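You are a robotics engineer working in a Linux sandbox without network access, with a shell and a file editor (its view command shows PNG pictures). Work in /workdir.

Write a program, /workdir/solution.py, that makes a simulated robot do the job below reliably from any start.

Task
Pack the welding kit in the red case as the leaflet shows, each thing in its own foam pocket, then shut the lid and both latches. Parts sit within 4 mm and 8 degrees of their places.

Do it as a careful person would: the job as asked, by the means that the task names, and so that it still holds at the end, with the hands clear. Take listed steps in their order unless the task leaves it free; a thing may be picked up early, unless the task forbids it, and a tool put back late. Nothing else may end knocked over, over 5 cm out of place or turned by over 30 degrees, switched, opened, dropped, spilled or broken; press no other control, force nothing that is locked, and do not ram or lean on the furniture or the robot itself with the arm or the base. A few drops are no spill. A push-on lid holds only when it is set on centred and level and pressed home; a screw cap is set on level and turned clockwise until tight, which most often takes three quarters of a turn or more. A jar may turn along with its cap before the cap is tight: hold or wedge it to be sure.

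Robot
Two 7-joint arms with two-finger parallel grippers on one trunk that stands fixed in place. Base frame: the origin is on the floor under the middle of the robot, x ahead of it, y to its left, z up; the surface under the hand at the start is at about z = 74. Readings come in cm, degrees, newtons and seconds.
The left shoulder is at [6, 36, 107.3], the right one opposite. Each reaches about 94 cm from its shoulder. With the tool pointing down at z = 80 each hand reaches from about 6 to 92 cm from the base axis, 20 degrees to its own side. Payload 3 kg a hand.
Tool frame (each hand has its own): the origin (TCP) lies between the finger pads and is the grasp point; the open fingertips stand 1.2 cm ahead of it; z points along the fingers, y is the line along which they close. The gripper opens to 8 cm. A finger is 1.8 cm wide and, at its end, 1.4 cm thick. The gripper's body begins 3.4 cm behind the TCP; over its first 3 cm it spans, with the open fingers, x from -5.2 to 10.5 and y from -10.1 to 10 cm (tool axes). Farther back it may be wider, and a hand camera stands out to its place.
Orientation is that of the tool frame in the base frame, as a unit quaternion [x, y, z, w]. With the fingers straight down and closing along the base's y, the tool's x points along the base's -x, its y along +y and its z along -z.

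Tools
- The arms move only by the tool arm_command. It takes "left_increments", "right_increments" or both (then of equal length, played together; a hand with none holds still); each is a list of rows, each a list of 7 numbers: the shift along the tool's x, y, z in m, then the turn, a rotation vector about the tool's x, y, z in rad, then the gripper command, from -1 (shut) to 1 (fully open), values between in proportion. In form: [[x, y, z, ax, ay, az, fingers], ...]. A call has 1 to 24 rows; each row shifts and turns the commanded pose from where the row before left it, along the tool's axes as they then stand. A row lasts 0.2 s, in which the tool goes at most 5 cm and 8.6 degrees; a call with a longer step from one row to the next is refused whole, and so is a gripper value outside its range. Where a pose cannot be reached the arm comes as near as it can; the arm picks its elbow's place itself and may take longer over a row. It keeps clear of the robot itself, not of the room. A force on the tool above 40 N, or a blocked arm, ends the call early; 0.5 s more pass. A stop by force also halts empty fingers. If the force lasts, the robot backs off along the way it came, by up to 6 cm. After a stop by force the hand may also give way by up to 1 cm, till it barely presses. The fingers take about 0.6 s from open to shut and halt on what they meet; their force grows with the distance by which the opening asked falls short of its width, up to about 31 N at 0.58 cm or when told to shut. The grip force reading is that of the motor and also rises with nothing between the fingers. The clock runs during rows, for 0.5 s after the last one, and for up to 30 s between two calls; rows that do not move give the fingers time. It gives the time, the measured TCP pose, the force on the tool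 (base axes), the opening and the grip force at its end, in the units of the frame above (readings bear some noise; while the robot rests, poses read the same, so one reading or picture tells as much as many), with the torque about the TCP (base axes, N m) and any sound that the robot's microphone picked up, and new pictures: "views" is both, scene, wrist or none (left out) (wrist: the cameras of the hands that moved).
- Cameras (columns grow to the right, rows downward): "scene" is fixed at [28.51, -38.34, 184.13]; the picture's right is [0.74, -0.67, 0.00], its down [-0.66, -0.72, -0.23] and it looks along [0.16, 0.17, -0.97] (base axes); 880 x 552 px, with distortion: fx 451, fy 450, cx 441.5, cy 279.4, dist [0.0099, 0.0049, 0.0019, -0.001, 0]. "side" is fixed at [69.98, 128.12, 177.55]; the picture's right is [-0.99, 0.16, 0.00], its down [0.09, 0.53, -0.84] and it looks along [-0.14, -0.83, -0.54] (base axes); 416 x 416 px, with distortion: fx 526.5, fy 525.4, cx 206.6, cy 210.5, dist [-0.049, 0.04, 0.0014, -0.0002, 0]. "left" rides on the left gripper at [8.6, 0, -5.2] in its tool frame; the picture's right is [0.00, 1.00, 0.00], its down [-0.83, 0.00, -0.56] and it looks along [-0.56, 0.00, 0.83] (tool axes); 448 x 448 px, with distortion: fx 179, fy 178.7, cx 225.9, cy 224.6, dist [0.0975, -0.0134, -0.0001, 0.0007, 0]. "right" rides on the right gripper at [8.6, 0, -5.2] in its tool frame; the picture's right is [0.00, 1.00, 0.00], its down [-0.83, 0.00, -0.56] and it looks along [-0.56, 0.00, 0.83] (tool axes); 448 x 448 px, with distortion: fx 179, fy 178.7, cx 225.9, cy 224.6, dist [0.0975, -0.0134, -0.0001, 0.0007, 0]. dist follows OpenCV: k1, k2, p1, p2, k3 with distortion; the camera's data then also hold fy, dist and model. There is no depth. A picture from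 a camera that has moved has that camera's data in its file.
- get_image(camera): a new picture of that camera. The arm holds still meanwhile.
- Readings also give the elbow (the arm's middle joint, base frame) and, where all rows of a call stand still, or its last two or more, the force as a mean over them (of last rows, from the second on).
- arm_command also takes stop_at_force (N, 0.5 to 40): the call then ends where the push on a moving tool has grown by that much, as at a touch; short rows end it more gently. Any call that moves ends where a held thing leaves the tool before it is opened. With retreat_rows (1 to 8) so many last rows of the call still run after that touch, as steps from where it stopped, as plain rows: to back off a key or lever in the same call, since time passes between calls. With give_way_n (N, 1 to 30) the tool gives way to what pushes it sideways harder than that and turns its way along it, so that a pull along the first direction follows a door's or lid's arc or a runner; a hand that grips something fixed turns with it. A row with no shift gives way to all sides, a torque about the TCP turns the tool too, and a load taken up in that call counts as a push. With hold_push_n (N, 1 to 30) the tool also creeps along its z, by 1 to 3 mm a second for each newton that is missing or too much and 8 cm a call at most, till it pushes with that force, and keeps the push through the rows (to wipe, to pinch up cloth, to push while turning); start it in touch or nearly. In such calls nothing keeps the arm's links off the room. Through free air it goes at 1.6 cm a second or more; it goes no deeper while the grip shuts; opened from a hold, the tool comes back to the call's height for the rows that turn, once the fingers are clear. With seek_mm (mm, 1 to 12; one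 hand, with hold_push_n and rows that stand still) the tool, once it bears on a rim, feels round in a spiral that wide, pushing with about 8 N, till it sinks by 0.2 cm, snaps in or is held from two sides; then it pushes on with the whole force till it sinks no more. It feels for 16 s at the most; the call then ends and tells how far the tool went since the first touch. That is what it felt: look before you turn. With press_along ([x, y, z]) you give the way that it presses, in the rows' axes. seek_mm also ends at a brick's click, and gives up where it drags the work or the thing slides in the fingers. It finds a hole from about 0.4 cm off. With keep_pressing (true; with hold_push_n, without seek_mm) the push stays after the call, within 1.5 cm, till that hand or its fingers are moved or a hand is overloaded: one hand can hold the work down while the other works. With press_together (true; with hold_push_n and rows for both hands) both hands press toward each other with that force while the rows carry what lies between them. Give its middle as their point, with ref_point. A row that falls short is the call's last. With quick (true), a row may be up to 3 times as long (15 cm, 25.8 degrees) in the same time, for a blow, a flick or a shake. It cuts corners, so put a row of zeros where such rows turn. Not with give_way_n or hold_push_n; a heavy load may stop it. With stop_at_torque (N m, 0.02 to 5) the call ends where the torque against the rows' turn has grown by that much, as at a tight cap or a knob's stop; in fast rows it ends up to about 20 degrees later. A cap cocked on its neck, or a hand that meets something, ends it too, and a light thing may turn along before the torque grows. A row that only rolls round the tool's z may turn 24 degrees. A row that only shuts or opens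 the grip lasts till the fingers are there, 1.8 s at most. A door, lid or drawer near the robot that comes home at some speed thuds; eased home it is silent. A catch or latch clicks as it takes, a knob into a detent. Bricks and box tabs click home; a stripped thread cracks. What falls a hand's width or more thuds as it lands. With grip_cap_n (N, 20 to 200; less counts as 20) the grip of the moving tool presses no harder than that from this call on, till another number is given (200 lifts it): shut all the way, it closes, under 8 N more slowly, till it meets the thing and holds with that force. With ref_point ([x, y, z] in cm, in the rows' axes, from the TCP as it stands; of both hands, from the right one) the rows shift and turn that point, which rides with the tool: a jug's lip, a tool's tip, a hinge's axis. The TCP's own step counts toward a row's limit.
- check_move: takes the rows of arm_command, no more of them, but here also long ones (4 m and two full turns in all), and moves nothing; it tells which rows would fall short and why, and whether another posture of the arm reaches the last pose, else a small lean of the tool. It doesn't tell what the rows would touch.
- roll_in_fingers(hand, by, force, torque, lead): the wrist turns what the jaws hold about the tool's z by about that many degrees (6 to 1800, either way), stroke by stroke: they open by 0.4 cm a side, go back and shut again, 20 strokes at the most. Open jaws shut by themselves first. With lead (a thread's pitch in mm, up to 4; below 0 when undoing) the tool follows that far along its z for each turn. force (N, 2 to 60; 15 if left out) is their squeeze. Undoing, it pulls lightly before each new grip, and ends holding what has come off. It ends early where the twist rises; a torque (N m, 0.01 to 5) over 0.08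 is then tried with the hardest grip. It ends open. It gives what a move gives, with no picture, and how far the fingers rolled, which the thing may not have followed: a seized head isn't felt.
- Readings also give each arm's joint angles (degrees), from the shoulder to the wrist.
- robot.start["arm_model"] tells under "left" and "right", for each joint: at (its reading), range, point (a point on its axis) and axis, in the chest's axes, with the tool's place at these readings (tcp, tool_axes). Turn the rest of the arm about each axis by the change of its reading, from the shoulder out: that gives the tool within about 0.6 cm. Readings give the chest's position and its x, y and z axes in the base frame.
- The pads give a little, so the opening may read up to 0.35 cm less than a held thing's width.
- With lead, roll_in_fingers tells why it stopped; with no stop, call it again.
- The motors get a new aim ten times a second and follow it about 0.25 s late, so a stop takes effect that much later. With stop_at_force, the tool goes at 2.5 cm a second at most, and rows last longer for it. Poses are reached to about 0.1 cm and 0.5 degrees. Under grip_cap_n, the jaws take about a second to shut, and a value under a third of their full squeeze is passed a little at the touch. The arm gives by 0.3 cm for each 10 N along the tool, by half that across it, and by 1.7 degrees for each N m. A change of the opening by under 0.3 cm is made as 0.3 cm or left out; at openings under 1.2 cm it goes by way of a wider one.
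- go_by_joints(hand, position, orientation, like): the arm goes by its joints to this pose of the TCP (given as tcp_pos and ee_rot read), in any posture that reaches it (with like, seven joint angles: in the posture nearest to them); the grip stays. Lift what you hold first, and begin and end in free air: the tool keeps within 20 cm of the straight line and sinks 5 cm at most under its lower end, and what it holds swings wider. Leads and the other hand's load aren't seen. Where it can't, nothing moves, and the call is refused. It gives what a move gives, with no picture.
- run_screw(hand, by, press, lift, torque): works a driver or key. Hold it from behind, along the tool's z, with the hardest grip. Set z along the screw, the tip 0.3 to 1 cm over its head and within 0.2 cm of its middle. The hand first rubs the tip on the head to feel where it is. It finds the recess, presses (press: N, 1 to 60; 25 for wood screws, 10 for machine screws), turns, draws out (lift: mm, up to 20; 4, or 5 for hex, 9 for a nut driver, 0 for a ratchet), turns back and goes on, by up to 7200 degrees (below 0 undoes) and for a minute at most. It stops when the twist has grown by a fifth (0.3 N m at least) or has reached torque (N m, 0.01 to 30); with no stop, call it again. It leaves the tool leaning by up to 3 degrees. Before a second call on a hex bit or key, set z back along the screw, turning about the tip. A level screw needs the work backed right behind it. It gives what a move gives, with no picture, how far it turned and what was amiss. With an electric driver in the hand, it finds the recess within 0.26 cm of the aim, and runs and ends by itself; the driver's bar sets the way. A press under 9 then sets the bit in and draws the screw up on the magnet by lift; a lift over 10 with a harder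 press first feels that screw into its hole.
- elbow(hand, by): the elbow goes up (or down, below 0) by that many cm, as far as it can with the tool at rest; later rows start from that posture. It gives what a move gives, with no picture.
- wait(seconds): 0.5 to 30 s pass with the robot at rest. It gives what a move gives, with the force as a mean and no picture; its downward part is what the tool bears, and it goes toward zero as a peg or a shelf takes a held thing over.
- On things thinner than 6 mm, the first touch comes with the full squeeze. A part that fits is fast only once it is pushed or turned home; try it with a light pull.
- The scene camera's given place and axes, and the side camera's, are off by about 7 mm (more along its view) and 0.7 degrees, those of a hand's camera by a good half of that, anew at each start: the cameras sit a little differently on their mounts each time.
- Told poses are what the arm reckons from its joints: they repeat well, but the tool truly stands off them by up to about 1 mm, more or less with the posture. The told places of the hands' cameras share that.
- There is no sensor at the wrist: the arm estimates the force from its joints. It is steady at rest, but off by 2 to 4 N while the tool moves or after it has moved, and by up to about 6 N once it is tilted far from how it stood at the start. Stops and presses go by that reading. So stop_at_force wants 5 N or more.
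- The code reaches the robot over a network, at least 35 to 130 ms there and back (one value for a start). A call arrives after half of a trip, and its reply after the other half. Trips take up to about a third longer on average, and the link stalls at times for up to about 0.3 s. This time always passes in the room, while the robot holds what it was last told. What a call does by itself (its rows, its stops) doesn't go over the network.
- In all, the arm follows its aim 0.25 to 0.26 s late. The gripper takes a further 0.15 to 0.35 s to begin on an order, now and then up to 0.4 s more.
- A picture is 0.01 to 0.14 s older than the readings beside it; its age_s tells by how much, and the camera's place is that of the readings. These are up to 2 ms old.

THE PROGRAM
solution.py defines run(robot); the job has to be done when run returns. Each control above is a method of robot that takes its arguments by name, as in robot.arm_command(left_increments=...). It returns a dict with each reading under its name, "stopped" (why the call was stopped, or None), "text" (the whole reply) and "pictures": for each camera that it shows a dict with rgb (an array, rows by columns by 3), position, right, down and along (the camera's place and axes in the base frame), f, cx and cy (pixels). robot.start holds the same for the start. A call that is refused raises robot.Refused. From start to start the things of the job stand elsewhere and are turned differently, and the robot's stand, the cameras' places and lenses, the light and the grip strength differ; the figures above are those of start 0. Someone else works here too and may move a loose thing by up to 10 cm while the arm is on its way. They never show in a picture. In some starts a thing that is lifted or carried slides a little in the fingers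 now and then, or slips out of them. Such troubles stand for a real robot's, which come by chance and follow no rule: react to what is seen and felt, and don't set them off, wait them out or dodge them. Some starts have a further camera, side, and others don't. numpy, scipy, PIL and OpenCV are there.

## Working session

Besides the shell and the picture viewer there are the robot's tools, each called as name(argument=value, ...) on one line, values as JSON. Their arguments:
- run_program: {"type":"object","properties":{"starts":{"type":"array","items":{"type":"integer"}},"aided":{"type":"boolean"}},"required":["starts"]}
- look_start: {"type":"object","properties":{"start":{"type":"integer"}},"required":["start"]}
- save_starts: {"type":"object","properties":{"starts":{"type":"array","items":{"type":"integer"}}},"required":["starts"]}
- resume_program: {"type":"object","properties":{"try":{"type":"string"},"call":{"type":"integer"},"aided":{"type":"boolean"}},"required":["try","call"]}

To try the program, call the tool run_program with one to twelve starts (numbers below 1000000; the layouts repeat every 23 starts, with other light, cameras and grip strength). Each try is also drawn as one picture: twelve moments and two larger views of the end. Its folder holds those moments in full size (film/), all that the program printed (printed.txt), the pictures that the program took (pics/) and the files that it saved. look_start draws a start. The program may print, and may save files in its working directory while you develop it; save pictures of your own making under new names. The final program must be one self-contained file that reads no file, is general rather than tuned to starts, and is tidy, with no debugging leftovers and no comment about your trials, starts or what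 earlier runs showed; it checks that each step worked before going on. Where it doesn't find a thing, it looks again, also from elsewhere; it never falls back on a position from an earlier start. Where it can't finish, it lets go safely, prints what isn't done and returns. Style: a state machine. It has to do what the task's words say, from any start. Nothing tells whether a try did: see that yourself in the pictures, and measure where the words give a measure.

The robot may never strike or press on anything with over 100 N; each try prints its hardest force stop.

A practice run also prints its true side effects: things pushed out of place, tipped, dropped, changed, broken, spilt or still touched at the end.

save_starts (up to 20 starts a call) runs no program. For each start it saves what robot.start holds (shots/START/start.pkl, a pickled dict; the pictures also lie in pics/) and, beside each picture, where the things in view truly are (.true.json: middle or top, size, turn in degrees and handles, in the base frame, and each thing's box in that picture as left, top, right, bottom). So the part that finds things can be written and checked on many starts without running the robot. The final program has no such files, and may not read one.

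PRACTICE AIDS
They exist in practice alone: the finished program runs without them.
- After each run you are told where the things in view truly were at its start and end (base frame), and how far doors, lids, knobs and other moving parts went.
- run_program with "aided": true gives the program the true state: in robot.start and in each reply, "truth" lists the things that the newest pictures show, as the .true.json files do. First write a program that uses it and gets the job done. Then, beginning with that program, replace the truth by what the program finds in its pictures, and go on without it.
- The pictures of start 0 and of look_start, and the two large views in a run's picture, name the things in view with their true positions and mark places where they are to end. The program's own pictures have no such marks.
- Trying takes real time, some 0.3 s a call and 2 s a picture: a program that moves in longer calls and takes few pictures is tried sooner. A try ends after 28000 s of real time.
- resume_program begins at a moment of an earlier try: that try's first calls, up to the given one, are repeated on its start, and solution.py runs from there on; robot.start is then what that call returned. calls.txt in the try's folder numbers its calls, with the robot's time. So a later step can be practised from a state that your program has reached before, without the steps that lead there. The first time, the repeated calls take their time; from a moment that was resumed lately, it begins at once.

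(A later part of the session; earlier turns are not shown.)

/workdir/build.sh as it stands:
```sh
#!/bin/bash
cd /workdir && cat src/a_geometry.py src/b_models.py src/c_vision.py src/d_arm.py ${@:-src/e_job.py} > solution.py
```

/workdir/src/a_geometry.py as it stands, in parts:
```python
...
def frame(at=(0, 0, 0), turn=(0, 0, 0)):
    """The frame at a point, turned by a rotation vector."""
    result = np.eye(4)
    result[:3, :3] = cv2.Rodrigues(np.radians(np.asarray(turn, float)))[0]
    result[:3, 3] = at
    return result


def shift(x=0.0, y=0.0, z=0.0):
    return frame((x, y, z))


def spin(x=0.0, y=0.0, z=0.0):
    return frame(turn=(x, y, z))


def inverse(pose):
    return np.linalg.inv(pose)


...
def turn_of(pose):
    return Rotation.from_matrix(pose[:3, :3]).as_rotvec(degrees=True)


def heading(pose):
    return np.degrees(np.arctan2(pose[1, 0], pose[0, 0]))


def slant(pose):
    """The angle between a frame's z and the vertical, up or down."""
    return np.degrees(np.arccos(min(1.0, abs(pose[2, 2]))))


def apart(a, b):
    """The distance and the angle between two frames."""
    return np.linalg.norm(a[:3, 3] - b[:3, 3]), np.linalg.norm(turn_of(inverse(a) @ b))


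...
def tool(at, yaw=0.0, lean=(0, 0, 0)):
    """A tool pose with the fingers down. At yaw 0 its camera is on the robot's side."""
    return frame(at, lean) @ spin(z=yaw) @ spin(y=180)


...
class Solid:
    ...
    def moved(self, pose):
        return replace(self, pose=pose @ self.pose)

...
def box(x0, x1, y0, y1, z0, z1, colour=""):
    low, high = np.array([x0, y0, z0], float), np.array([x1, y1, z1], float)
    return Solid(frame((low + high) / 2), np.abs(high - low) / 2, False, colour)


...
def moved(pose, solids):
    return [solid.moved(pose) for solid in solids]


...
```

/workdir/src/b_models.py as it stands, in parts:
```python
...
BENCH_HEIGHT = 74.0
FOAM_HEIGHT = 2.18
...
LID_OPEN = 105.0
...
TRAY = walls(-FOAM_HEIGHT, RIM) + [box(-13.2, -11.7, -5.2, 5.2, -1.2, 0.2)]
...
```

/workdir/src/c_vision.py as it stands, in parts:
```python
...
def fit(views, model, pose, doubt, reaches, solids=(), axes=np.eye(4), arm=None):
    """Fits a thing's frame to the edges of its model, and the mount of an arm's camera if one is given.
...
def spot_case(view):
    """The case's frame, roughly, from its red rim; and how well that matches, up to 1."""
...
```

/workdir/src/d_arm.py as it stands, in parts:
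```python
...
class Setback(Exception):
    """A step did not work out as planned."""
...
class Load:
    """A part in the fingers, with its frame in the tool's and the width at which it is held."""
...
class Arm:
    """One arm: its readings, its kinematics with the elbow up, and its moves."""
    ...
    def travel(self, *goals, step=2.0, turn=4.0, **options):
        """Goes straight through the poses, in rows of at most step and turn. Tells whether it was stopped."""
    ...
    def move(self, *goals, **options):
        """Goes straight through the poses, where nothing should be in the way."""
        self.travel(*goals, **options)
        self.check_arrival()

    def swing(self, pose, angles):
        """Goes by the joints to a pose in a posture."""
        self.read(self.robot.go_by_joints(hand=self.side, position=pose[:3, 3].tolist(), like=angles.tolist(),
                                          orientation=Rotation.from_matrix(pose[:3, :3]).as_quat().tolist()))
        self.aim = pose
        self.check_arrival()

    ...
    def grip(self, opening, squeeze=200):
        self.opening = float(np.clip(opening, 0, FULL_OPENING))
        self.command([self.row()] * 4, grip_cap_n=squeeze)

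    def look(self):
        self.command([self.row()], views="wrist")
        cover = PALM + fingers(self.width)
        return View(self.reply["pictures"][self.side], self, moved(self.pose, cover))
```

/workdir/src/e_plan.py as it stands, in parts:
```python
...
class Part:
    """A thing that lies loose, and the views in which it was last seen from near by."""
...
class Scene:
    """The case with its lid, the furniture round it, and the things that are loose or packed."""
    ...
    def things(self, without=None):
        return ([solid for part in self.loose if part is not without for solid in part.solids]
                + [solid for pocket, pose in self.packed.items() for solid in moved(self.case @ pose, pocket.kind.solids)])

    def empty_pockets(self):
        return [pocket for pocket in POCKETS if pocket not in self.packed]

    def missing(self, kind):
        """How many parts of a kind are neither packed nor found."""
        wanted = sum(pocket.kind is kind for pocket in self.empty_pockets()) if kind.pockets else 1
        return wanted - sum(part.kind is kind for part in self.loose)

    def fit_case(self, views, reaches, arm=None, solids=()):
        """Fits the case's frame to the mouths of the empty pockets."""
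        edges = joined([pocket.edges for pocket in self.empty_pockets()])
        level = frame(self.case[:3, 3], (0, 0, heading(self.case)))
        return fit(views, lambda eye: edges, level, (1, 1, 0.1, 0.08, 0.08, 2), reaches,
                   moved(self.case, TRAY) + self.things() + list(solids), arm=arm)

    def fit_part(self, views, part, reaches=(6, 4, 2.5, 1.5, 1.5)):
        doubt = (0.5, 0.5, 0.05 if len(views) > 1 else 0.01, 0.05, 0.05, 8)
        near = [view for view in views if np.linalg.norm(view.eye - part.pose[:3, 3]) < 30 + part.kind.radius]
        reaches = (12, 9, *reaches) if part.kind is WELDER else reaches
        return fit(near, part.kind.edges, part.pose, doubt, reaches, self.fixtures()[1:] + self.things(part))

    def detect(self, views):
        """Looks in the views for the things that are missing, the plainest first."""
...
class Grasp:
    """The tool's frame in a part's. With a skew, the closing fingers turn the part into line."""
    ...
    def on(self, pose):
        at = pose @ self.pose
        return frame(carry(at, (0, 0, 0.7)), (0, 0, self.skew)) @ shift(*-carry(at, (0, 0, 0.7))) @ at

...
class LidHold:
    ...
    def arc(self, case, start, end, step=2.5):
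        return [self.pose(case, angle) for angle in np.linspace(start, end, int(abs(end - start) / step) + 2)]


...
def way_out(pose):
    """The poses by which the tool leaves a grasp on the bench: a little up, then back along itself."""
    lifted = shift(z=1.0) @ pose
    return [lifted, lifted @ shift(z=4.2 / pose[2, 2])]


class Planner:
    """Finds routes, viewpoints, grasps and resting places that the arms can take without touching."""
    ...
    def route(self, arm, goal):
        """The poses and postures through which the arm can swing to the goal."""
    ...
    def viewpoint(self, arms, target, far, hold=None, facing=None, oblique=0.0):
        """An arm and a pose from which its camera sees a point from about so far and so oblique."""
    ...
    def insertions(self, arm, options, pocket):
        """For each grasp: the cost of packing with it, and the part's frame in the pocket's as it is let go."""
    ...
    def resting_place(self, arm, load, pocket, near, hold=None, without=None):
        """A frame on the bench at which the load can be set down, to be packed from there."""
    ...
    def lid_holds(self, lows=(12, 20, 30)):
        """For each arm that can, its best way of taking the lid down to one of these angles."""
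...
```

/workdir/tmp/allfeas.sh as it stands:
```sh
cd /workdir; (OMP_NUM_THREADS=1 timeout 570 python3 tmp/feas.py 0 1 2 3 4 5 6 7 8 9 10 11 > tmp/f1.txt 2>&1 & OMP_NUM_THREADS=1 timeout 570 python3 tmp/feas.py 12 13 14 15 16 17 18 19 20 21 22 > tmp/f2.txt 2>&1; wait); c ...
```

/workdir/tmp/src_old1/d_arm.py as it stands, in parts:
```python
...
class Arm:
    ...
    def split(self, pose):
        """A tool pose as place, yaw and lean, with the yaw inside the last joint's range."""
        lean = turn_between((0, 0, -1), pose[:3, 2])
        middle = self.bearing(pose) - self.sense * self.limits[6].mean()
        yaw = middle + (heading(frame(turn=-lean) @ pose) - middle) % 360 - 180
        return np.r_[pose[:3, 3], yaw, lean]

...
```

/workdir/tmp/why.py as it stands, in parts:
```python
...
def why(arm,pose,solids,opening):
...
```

```bash
cd /workdir
cat > src/f_job.py <<'E'


# ---------------------------------------------------------------------------- the job

class State(Enum):
    FIND_CASE = auto()
    CALIBRATE = auto()
    SURVEY = auto()
    CHOOSE = auto()
    SEARCH = auto()
    INSPECT = auto()
    PICK = auto()
    CARRY = auto()
    SET_DOWN = auto()
    INSERT = auto()
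    CHECK = auto()
    SHUT = auto()
    LATCH = auto()
    RECOVER = auto()
    DONE = auto()


class Job:
    """The state machine. Each state is the method of its name, which gives the next state."""

    SURVEY_POINTS = [(-17, -34), (-2, -33), (14, -33), (29, -35), (-18, -14), (-18, 6),
                     (-17, 27), (-16, 45), (-1, 46), (0, 28), (14, 28), (16, 43), (31, 37)]
    CORRIDOR_POINTS = [(24, -16), (24, 0), (24, 16)]

    def __init__(self, robot):
        self.robot = robot
        self.arms = [Arm(robot, "right"), Arm(robot, "left")]
        self.scene = self.planner = None
        self.hold = self.plan = None
        self.searches = 0
        self.setbacks = 0

    def run(self):
        state = State.FIND_CASE
        while state is not State.DONE:
            note(self, state)
            try:
                state = getattr(self, state.name.lower())()
            except (Setback, self.robot.Refused) as setback:
                print(f"{state.name}: {setback}")
                state = State.RECOVER

    @property
    def pocket(self):
        return self.scene.empty_pockets()[0]

    # Moves and looks that several states share

    def go(self, arm, goal):
        """Takes an arm to a pose by a clear way. The other one is parked unless it holds the lid."""
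        other = self.planner.other(arm)
        if not (self.hold and self.hold.arm is other):
            self.park(other)
        for pose, angles in self.planner.route(arm, goal):
            arm.swing(pose, angles)

    def park(self, arm):
        if apart(arm.aim, arm.parking)[0] > 1:
            for pose, angles in self.planner.route(arm, arm.parking):
                arm.swing(pose, angles)

    def free_arms(self):
        return [arm for arm in self.arms if not (self.hold and self.hold.arm is arm)]

    def look_at(self, arms, target, far, **wishes):
        arm, pose = self.planner.viewpoint(arms, target, far, self.hold, **wishes)
        self.go(arm, pose)
        return arm.look()

    def scan(self, points, far=21, **wishes):
        """Views of points on the bench, as many as can be had."""
        views = []
        for point in points:
            try:
                views.append(self.look_at(self.free_arms(), carry(self.scene.bench, (*point, -FOAM_HEIGHT)),
                                          far, **wishes))
            except Setback as setback:
                print(f"no look at {point}: {setback}")
        return views

    def update_case(self, view, solids=()):
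        for reaches in ((3, 2, 1.5, 1.5), (9, 6, 4, 3, 2, 1.5)):
            found = self.scene.fit_case([view], reaches, solids=solids)
            note(self, "case", found, self.scene.case)
            if found.agreement > 0.6 and found.count > 25:
                self.scene.case = found.pose
                return
        raise Setback("the foam does not show where it was")

    def take_lid(self, hold):
        """Pinches a latch of the open lid by its edges and swings the lid down."""
        arm, scene = hold.arm, self.scene
        self.update_case(self.look_at([arm], carry(scene.case, (-3, hold.latch / 2, 0)), 18))
        pinch = hold.pose(scene.case, LID_OPEN)
        arm.grip(5.5)
        self.go(arm, pinch @ shift(z=-4))
        arm.move(pinch, stop_at_force=10)
        arm.grip(0, 20)
        self.hold = hold
        if abs(arm.width - 3.0) > 0.4:
            raise Setback("the fingers missed the latch")
        self.swing_lid(hold.low)

    def swing_lid(self, angle):
        self.hold.arm.move(*self.hold.arc(self.scene.case, self.scene.lid, angle), step=1.5)
        self.scene.lid = angle

    def leave_lid(self):
        arm = self.hold.arm
        arm.grip(5.5)
        self.hold = None
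        arm.move(arm.aim @ shift(z=-5))

    def set_lid(self, hold):
        """Has the lid held low in the given way, or stand open."""
        if self.hold and self.hold != hold:
            self.park(self.planner.other(self.hold.arm))
            self.swing_lid(LID_OPEN - 1)
            self.leave_lid()
            self.scene.lid = LID_OPEN
        if hold and not self.hold:
            self.take_lid(hold)

    def refit_load(self, arm, view, doubt, reaches):
        found = fit([view], arm.load.kind.edges, arm.pose @ arm.load.pose, doubt, reaches, axes=arm.pose)
        note(self, "load", found, arm.pose @ arm.load.pose, arm.load.kind, arm.pose)
        return replace(found, pose=inverse(arm.pose) @ found.pose)

    # The states

    def find_case(self):
        for arm in self.arms:
            arm.move(shift(z=max(0.0, 122 - arm.aim[2, 3])) @ arm.aim, arm.parking, step=4)
        arm = self.arms[0]
        for at in ((40, -18, 120), (48, -28, 122), (36, -5, 118)):
            arm.move(tool(at) @ spin(y=10), step=4)
            view = arm.look()
            self.scene = Scene(spot_case(view)[0])
            found = self.scene.fit_case([view], (5, 4, 3, 2, 1.5))
            note(self, "spot", found, self.scene.case)
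            if found.agreement > 0.6:
                self.scene = Scene(frame((*found.pose[:2, 3], BENCH_HEIGHT + FOAM_HEIGHT), (0, 0, heading(found.pose))))
                self.planner = Planner(self.scene, self.arms)
                return State.CALIBRATE
        raise Setback("the case is not in sight")

    def calibrate(self):
        """Learns from the foam's pockets how each hand's camera sits on its mount."""
        for arm, y in zip(self.arms, (-4, 3)):
            views = []
            for far, yaw, oblique in ((30, 0, 10), (21, 80, 10), (16, 0, 34), (15, 0, 0), (20, -80, 10), (15, -80, 34)):
                views.append(self.look_at([arm], carry(self.scene.case, (-3, y, 0)), far,
                                          facing=tool((0, 0, 0), yaw), oblique=oblique))
                found = self.scene.fit_case(views, (8, 6, 4, 3, 2, 1.5), arm)
                note(self, "calibrate", found, self.scene.case)
                self.scene.case = found.pose
            if found.agreement < 0.7:
                raise Setback(f"the {arm.side} camera's pictures do not agree")
        self.scene.bench = frame(self.scene.case[:3, 3], (0, 0, heading(self.scene.case)))
        return State.SURVEY

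    def survey(self):
        self.scene.detect(self.scan(self.SURVEY_POINTS))
        return State.CHOOSE

    def choose(self):
        scene = self.scene
        if not scene.empty_pockets():
            return State.SHUT
        parts = sorted((part for part in scene.loose if part.kind is self.pocket.kind),
                       key=lambda part: (not part.views, part.pose[0, 3] > scene.case[0, 3] + 12))
        for part in parts:
            self.plan = self.planner.pick(part, self.pocket, self.hold)
            if self.plan:
                self.set_lid(self.plan.hold)
                return State.PICK if part.views else State.INSPECT
        if scene.missing(self.pocket.kind):
            return State.SEARCH
        raise Setback(f"the {self.pocket.kind.name} cannot be reached")

    def search(self):
        self.searches += 1
        if self.searches > 2:
            return State.DONE
        for hold in self.planner.lid_holds():
            self.set_lid(hold)
            self.scene.detect(self.scan(self.CORRIDOR_POINTS, 20, oblique=15))
            if not self.scene.missing(self.pocket.kind):
                break
        return State.CHOOSE

    def inspect(self):
        """Looks at the chosen part from above, to see that it is there and is what it seemed."""
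        arm, part = self.plan.arm, self.plan.part
        view = self.look_at([arm], carry(part.pose, (*part.kind.grips[0].at[:2], part.kind.height / 2)),
                            10 + 0.8 * part.kind.radius, facing=self.plan.grasp.on(part.pose))
        found = self.scene.fit_part([view], part, (9, 6, 4, 2.5, 1.5))
        note(self, "inspect", found, part.pose, part.kind)
        if found.agreement < 0.4:
            self.scene.loose.remove(part)
            self.scene.detect([view])
            return State.CHOOSE
        strayed = apart(found.pose, part.pose)[0] > 0.3
        part.pose, part.views = found.pose, (view,)
        return State.CHOOSE if strayed else State.PICK

    def pick(self):
        arm, part, grasp = self.plan.arm, self.plan.part, self.plan.grasp
        if abs(arm.opening - self.plan.opening) > 0.1:
            arm.grip(self.plan.opening)
        self.go(arm, way_out(grasp.on(part.pose))[1])
        views = [view for view in part.views if view.arm is arm] + [arm.look()]
        found = self.scene.fit_part(views, part, (4, 2.5, 1.5, 1.5))
        note(self, "hover", found, part.pose, part.kind)
        if not part.kind.repeat:
            found.pose[:3, :3] = part.pose[:3, :3]
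        part.pose, part.views = found.pose, ()
        if self.scene.fit_part(views[-1:], part, (1.5,)).agreement < 0.35:
            return State.CHOOSE
        lifted, hover = way_out(grasp.on(part.pose))
        arm.move(hover, lifted, grasp.on(part.pose), step=0.5, stop_at_force=8)
        in_tool = inverse(arm.pose) @ grasp.on(part.pose) @ inverse(grasp.pose)
        arm.grip(0)
        if not -0.45 < arm.width - grasp.width < 0.25:
            raise Setback(f"the fingers closed to {arm.width} cm on the {part.kind.name}")
        self.scene.loose.remove(part)
        arm.load = Load(part.kind, shift(y=-(in_tool @ grasp.pose)[1, 3]) @ in_tool, arm.width)
        turn = 2.0 if part.kind.repeat else 0.1
        arm.load.pose = self.refit_load(arm, arm.look(), (0.02, 0.1, 0.05, 0.3, 0.1, turn), (5, 3, 2, 1.5)).pose
        arm.move(*way_out(arm.aim), step=1)
        return State.CARRY

    def carry(self):
        arm = self.plan.arm
        grasp = Grasp(inverse(arm.load.pose), arm.load.width, 0)
        cost, self.seat = self.planner.insertions(arm, [grasp], self.pocket)[0]
        return State.INSERT if np.isfinite(cost) else State.SET_DOWN

    def set_down(self):
        """Puts the part on a free spot of the bench, from which it can be packed."""
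        arm, load = self.plan.arm, self.plan.arm.load
        spot = self.planner.resting_place(arm, load, self.pocket, arm.pose, self.hold)
        if spot is None:
            raise Setback(f"there is no place to set the {load.kind.name} down")
        at = spot @ inverse(load.pose)
        lifted, hover = way_out(at)
        self.go(arm, hover)
        arm.move(lifted, shift(z=0.4) @ at, step=1)
        arm.travel(shift(z=-0.15) @ at, step=0.07, stop_at_force=5)
        self.scene.loose.append(Part(load.kind, spot))
        arm.grip(load.width + 0.8)
        arm.load = None
        arm.move(lifted, hover, step=1)
        return State.CHOOSE

    def insert(self):
        arm, scene, pocket = self.plan.arm, self.scene, self.pocket
        load, depth = arm.load, pocket.kind.depth
        self.set_lid(None)

        def over(height, aside=(0, 0)):
            return shift(*aside, height - self.seat[2, 3]) @ scene.case @ pocket.pose @ self.seat @ inverse(load.pose)

        self.go(arm, over(depth + Planner.PLACE_HOVER))
        view = arm.look()
        self.refit_load(arm, view, (0.1, 0.1, 0.1, 1, 1, 1), (5, 3, 2, 1.5))
        self.update_case(view, moved(arm.pose @ load.pose, load.kind.solids))
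        arm.move(over(depth + Planner.PLACE_HOVER), over(depth + 0.25), step=1, stop_at_force=10)
        note(self, "mouth", arm, over(depth + 0.25))
        arm.look()
        low = self.seat[2, 3]
        stopped = arm.travel(over(low - (0.3 if low == 0 else 0)), step=0.1, stop_at_force=6)
        note(self, "down", arm, over(0), stopped)
        if arm.pose[2, 3] - over(low)[2, 3] > 0.4:
            raise Setback(f"the {pocket.kind.name} does not go in")
        arm.grip(load.width + 0.6)
        arm.load = None
        arm.move(shift(z=depth + Planner.PLACE_HOVER - low) @ arm.aim, step=1)
        return State.CHECK

    def check(self):
        arm, scene, pocket = self.plan.arm, self.scene, self.pocket
        seat = pocket.pose @ spin(z=heading(self.seat))
        view = arm.look()
        found = fit([view], pocket.kind.edges, scene.case @ seat, (0.05, 0.05, 0.3, 2, 2, 1), (5, 3, 2, 1.5),
                    scene.things() + moved(scene.case, TRAY + [box(-11.3, 11.3, -18.8, 18.8, -2, -0.15)]))
        note(self, "check", found, scene.case @ seat, pocket.kind)
        scene.packed[pocket] = seat
        return State.CHOOSE

    def shut(self):
        return State.DONE

    def recover(self):
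        return State.DONE


def run(robot):
    Job(robot).run()
E
cat > dev/debug.py <<'E'


# ---- development only: notes and logs
import pickle, time, os
np.set_printoptions(suppress=True, precision=2, linewidth=170)
LOG = dict(log=[], notes=[])
_look = Arm.look
def _logged_look(self):
    v = _look(self); r = self.reply
    pic = {k: x for k, x in r['pictures'][self.side].items()}
    LOG['log'].append(dict(side=self.side, pic=pic, tool=self.pose, width=self.width, truth=r.get('truth'), time=r['time'], load=self.load and (self.load.kind.name, self.load.pose.copy())))
    return v
Arm.look = _logged_look
def _delta(a, b):
    return f"d{(a[:3,3]-b[:3,3])} r{Rotation.from_matrix(a[:3,:3]@b[:3,:3].T).as_rotvec(degrees=True).round(1)}"
def note(job, what, *a):
    t = max(arm.reply['time'] for arm in job.arms); n = len(LOG['log']) - 1
    if isinstance(what, State):
        extra = ''
        if what in (State.INSPECT, State.PICK):
            p = job.plan; g = p.grasp.on(p.part.pose)
            extra = f"{p.part.kind.name} {carry(inverse(job.scene.bench),p.part.pose[:3,3])[:2].round(1)} {p.arm.side} yaw{np.degrees(np.arctan2(-g[0,1]-g[1,0],g[1,1]-g[0,0])):.0f} slant{slant(g):.0f} skew{p.grasp.skew:.0f} open{p.opening:.1f} lid{job.scene.lid}"
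        if what is State.CHOOSE and job.scene and len(job.scene.loose) != getattr(job, '_n', 0) - 1:
            extra = ' '.join(f"{p.kind.name.replace(' ','')[:9]}{tuple(carry(inverse(job.scene.bench),p.pose[:3,3])[:2].round().astype(int).tolist())+((round(heading(p.pose)),) if p.kind.repeat else ())}".replace(' ','') for p in job.scene.loose)
        if what is State.CHOOSE: job._n = len(job.scene.loose)
        print(f"[{t:.0f}s cpu{time.process_time():.0f} call{CALLS[0]}] {what.name} {extra}")
    elif a and isinstance(a[0], Fit):
        f = a[0]; ref = a[1]
        if what == 'load': text = _delta(inverse(a[3]) @ f.pose, inverse(a[3]) @ ref)
        else: text = _delta(f.pose, ref)
        print(f"   #{n} {what} {f.agreement:.2f} n{f.count} {text}" + (f" z{f.pose[2,3]:.2f}" if what != 'load' else ''))
        LOG['notes'].append((n, what, f.pose, a[2].name if len(a) > 2 else None, job.scene.case.copy()))
    elif a and isinstance(a[0], Arm):
        print(f"   {what} {_delta(a[0].pose, a[1])} F{a[0].force} w{a[0].width} q{a[0].angles.round()} {a[2:]}")
    else:
        print('  ', what, *a)
CALLS = [0]
class Counting:
    def __init__(s, r): s.r = r
    def __getattr__(s, k):
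        f = getattr(s.r, k)
        if k in ('start', 'Refused'): return f
        def call(**kw):
            CALLS[0] += 1; out = f(**kw)
            heard = [l for l in out['text'].split('\n') if 'heard' in l]
            if heard or out.get('stopped'): print(f"      call{CALLS[0]} {k}", heard, out.get('stopped'))
            return out
        return call
def script(job): job.run()
def run(robot):
    job = Job(Counting(robot))
    try: script(job)
    finally:
        LOG.update(case=job.scene and job.scene.bench, mounts={a.side: a.mount for a in job.arms})
        print('mounts', [(a.mount[:3,3], turn_of(a.mount)) for a in job.arms])
        pickle.dump(LOG, open('log.pkl', 'wb'))
E
./build.sh src/e_plan.py src/f_job.py dev/debug.py; python3 -c "import solution"
```

```text
(no output)
```

run_program(starts=[12], aided=true)

```text
start 12: the program ran to its end; ended at 310 s after 148 calls; force stops 0; side effects: none; picture: runs/013_start12/film.png
truly, at the start (base frame, cm): finished welder with tied flex middle [47.9, -45.1, 76.9], turned 177.0 degrees; small cup die middle [46.1, 17.6, 75.5], turned -43.0 degrees; small nose die middle [46.6, 26.8, 75.7], turned -76.0 degrees; medium cup die middle [65.9, 2.7, 75.6], turned -102.0 degrees; medium nose die middle [29.5, 14.8, 75.8], turned -57.0 degrees; large cup die middle [28.2, -3.0, 75.7], turned -119.0 degrees; large nose die middle [29.5, 22.9, 75.9], turned -77.0 degrees; die bolt middle [39.8, 15.6, 75.6], turned -143.0 degrees; die bolt middle [51.1, 26.7, 75.6], turned -108.0 degrees; die bolt middle [29.2, 33.2, 75.6], turned 171.0 degrees; white trial coupler middle [68.3, 37.3, 75.7], turned -166.0 degrees; white trial coupler middle [54.0, 34.5, 75.7], turned 6.0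 degrees; blue stand foot middle [54.6, 19.6, 75.1], turned 117.0 degrees; blue stand foot middle [63.2, 27.4, 75.1], turned -97.0 degrees; yellow tape measure middle [28.9, -25.0, 75.3], turned -111.0 degrees; pipe marker middle [55.5, -32.8, 74.7], turned -103.0 degrees
truly, at the end (base frame, cm): finished welder with tied flex middle [52.2, -5.8, 77.5], turned -91.0 degrees; small cup die middle [46.1, 17.6, 75.5], turned -43.0 degrees; small nose die middle [46.6, 26.8, 75.7], turned -76.0 degrees; medium cup die middle [65.9, 2.7, 75.6], turned -102.0 degrees; medium nose die middle [29.5, 14.8, 75.8], turned -57.0 degrees; large cup die middle [28.2, -3.0, 75.7], turned -119.0 degrees; large nose die middle [29.5, 22.9, 75.9], turned -77.0 degrees; die bolt middle [39.8, 15.6, 75.6], turned -143.0 degrees; die bolt middle [51.1, 26.7, 75.6], turned -108.0 degrees; die bolt middle [29.2, 33.2, 75.6], turned 171.0 degrees; white trial coupler middle [68.3, 37.3, 75.7], turned -166.0 degrees; white trial coupler middle [54.0, 34.5, 75.7], turned 6.0 degrees; blue stand foot middle [54.6, 19.6, 75.1], turned 117.0 degrees; blue stand foot middle [63.2, 27.4, 75.1], turned -97.0 degrees; yellow tape measure middle [28.9, -25.0, 75.3], turned -111.0 degrees; pipe marker middle [55.5, -32.8, 74.7], turned -103.0 degrees
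0.06] r[-0. -0.  0.] z75.86
   #12 calibrate 0.98 n5393 d[-0.    0.   -0.04] r[-0. -0.  0.] z75.82
[53s cpu8 call32] SURVEY 
[104s cpu33 call66] CHOOSE welder(2,-36,177) woodenblo(-11,39,0) tapemeasu(-18,-16,-111) standfoot(8,29,117) standfoot(17,36,83) coupler(22,46) coupler(7,44) smallnose(0,36) mediumnos(-17,24) largenose(-17,32) bolt(5,36) bolt(-17,42)
[104s cpu33 call66] INSPECT welder [  1.5 -36.1] right yaw-93 slant0 skew0 open7.3 lid105.0
   #26 inspect 0.77 n193 d[ 0.   -0.05 -0.  ] r[ 0.  -0.   0.3] z74.11
[136s cpu34 call71] PICK welder [  1.5 -36.1] right yaw-93 slant0 skew0 open7.3 lid105.0
   #27 hover 0.76 n364 d[ 0.03 -0.01 -0.03] r[ 0. -0.  0.] z74.07
   #28 load 0.74 n93 d[-0.02  0.12  0.  ] r[-0.3 -0.  -0. ]
[147s cpu34 call78] CARRY 
[147s cpu34 call78] INSERT 
   #29 load 0.64 n91 d[-0.12 -0.01  0.01] r[ 0.1 -0.3  0. ]
   #29 case 0.98 n347 d[0.15 0.06 0.43] r[-0.   0.1  0.3] z76.25
   mouth d[ 0.04 -0.03  0.01] r[-0.1  0.2 -0.3] F[ 1.2  1.3 -3.4] w6.16 q[ 36.  29.   1. 123.  -1.  28.  38.] ()
      call86 arm_command [] stopped in row 21 (right hand): the force on the tool changed by as much as was asked; the commanded pose now lies on the row's line, as far along as the tool got
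   down d[-0.02  0.03  0.04] r[ 0.1  0.  -0. ] F[-0.5 -1.5 -2.6] w6.16 q[ 36.  32.   1. 122.  -1.  26.  37.] (True,)
[170s cpu37 call88] CHECK 
   #31 check 0.87 n120 d[0.06 0.02 0.07] r[ 0.1  0.1 -0. ] z74.72
[171s cpu37 call89] CHOOSE 
[171s cpu37 call89] SEARCH 
   #32 case 0.99 n415 d[-0.02  0.    0.  ] r[ 0.  -0.1  0. ] z76.25
no look at (24, -16): no camera gets a view of that place
   #35 case 0.98 n441 d[-0.03 -0.15 -0.44] r[-0.   0.  -0.1] z75.82
[261s cpu51 call129] CHOOSE woodenblo(-11,39,0) tapemeasu(-18,-16,-111) standfoot(8,29,117) standfoot(17,36,83) coupler(22,46) coupler(7,44) smallnose(0,36) mediumnos(-17,24) largenose(-17,32) bolt(5,36) bolt(-17,42) key(20,-7,46) mediumcup(19,12) marker(9,-24,-103)
[261s cpu51 call129] SEARCH 
   #39 case 0.99 n418 d[0.29 0.15 0.43] r[-0.1 -0.  -0.4] z76.24
      call148 arm_command ['heard: thud'] stopped in row 15 (right hand): the held thing left the tool; the commanded pose is now the measured one
SEARCH: the right arm did not get through (stopped in row 15 (right hand): the held thing left the tool; the commanded pose is now the measured one)
[310s cpu51 call148] RECOVER 
mounts [(array([-0.18, -0.01,  0.09]), array([-0.31,  0.18, -0.28])), (array([-0.62, -0.01, -0.67]), array([-0.38,  0.19, -0.04]))]
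```

```bash
cd /workdir; head -24 runs/013_start12/printed.txt; tail -22 runs/013_start12/calls.txt; ls runs/013_start12/film
```

```text
[0s cpu0 call0] FIND_CASE 
   #0 spot 0.88 n1092 d[-0.07 -0.08  0.06] r[-0.   0.  -0.2] z76.24
[8s cpu1 call4] CALIBRATE 
   #1 calibrate 0.99 n1092 d[0.21 0.05 0.01] r[0. 0. 0.] z76.19
   #2 calibrate 0.99 n2042 d[ 0.05 -0.13  0.02] r[ 0.1 -0.  -0.1] z76.21
   #3 calibrate 0.98 n2912 d[-0.02 -0.02  0.02] r[-0.1 -0.1  0. ] z76.23
   #4 calibrate 0.98 n3630 d[-0.02  0.04  0.02] r[0.  0.1 0.5] z76.25
   #5 calibrate 0.98 n4437 d[-0.01 -0.    0.01] r[ 0.1  0.  -0. ] z76.26
   #6 calibrate 0.98 n5149 d[0.01 0.   0.01] r[-0. -0. -0.] z76.27
   #7 calibrate 0.99 n1092 d[ 0.24  0.36 -0.1 ] r[-0.   0.  -0.4] z76.17
   #8 calibrate 0.99 n1917 d[-0.4  -0.47 -0.09] r[ 0.  -0.  -0.1] z76.08
   #9 calibrate 0.99 n2816 d[ 0.   -0.01 -0.08] r[ 0.1  0.  -0.2] z76.00
   #10 calibrate 0.99 n3605 d[ 0.05  0.03 -0.08] r[ 0.  -0.   0.4] z75.92
   #11 calibrate 0.99 n4537 d[ 0.    0.   -0.06] r[-0. -0.  0.] z75.86
   #12 calibrate 0.98 n5393 d[-0.    0.   -0.04] r[-0. -0.  0.] z75.82
[53s cpu8 call32] SURVEY 
[104s cpu33 call66] CHOOSE welder(2,-36,177) woodenblo(-11,39,0) tapemeasu(-18,-16,-111) standfoot(8,29,117) standfoot(17,36,83) coupler(22,46) coupler(7,44) smallnose(0,36) mediumnos(-17,24) largenose(-17,32) bolt(5,36) bolt(-17,42)
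[104s cpu33 call66] INSPECT welder [  1.5 -36.1] right yaw-93 slant0 skew0 open7.3 lid105.0
   #26 inspect 0.77 n193 d[ 0.   -0.05 -0.  ] r[ 0.  -0.   0.3] z74.11
[136s cpu34 call71] PICK welder [  1.5 -36.1] right yaw-93 slant0 skew0 open7.3 lid105.0
   #27 hover 0.76 n364 d[ 0.03 -0.01 -0.03] r[ 0. -0.  0.] z74.07
   #28 load 0.74 n93 d[-0.02  0.12  0.  ] r[-0.3 -0.  -0. ]
[147s cpu34 call78] CARRY 
[147s cpu34 call78] INSERT 
127 258.8 s arm_command
128 260.3 s go_by_joints
129 261.1 s arm_command
130 268.6 s go_by_joints
131 270.3 s go_by_joints
132 271.8 s go_by_joints
133 277.2 s arm_command
134 280.6 s arm_command
135 282.9 s arm_command
136 284.0 s arm_command
137 286.6 s go_by_joints
138 288.2 s go_by_joints
139 289.8 s go_by_joints
140 291.3 s go_by_joints
141 292.1 s arm_command
142 293.6 s arm_command
143 294.6 s go_by_joints
144 296.2 s go_by_joints
145 298.4 s arm_command
146 300.9 s arm_command
147 306.3 s arm_command
148 310.0 s arm_command
00_0s.png
01_19s.png
02_37s.png
03_56s.png
04_75s.png
05_91s.png
06_138s.png
07_162s.png
08_190s.png
09_224s.png
10_269s.png
11_310s.png
```

View /workdir/runs/013_start12/film.png

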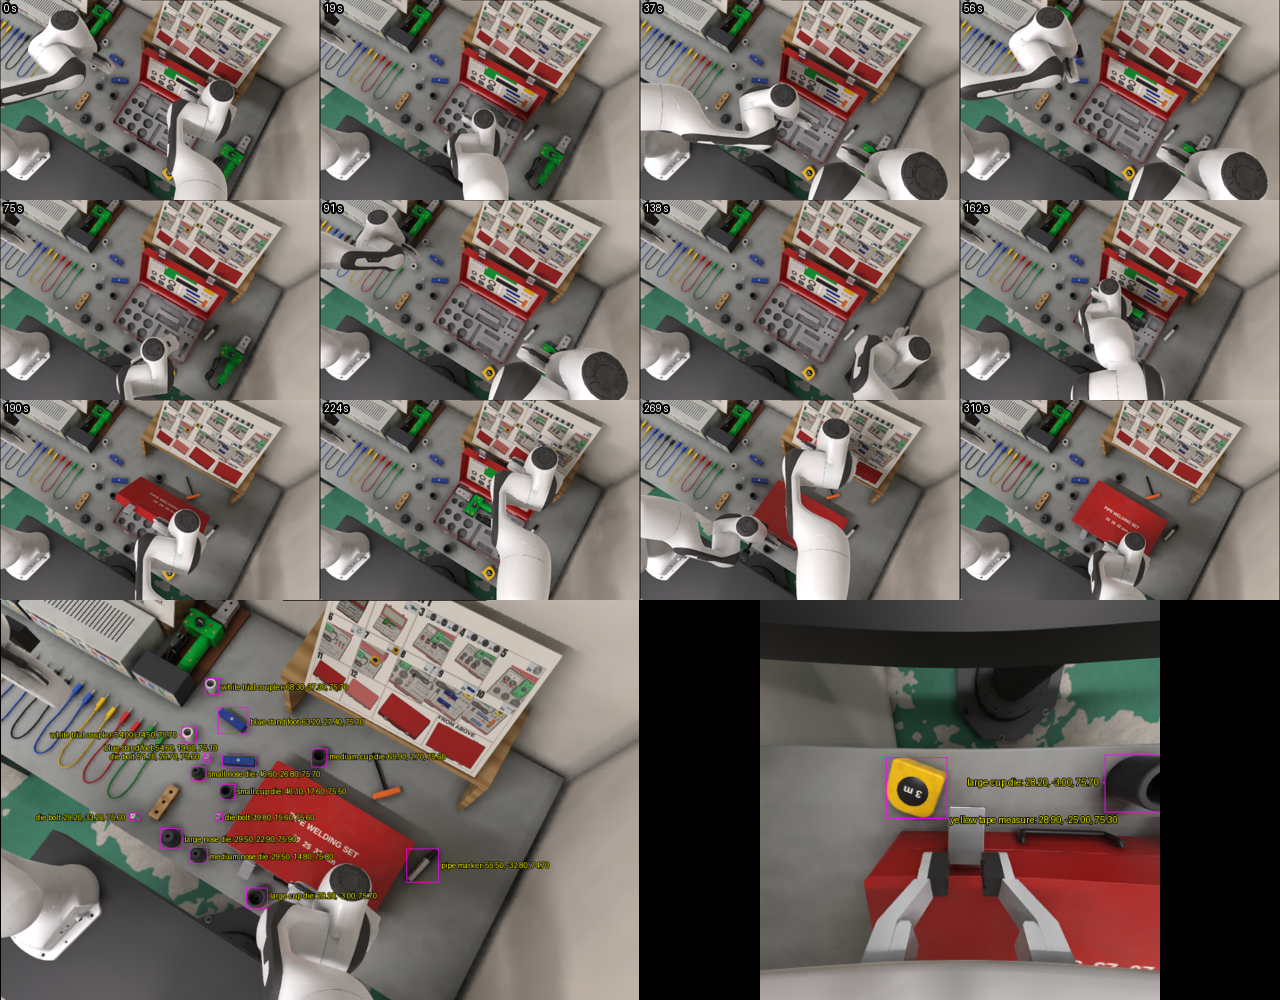

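```bash
cd /workdir; wc -l src/*.py dev/*.py; cat build.sh; ls tmp runs
```

```text
  215 src/a_geometry.py
  203 src/b_models.py
  213 src/c_vision.py
  178 src/d_arm.py
  347 src/e_plan.py
  304 src/f_job.py
   56 dev/debug.py
   16 dev/e1.py
   42 dev/e2.py
   20 dev/e3.py
   17 dev/e4.py
   19 dev/e5.py
  128 dev/j1.py
   31 dev/j2.py
   40 dev/xlib.py
 1829 total
#!/bin/bash
cd /workdir && cat src/a_geometry.py src/b_models.py src/c_vision.py src/d_arm.py ${@:-src/e_job.py} > solution.py
runs:
003_start1
004_start12
005_start12
006_start12
007_start12
008_start12
009_start12
009_start20
010_start12
010_start20
011_start12
012_start12
012_start3
013_start12

tmp:
a.png
allfeas.sh
b.png
c.png
case0.json
dims.py
dims2.py
f1.txt
f2.txt
feas.py
foamcal.py
foamfit.py
geo.py
layouts.pkl
layouts.py
m.png
m2.png
mont.py
ov.py
plotlay.py
show.py
src_old1
t1.py
t10.py
t11.py
t12.py
t2.py
t3.py
t4.py
t5.py
t6.py
t7.py
t8.py
t9.py
v12r.npy
v12r2.npy
why.py
```

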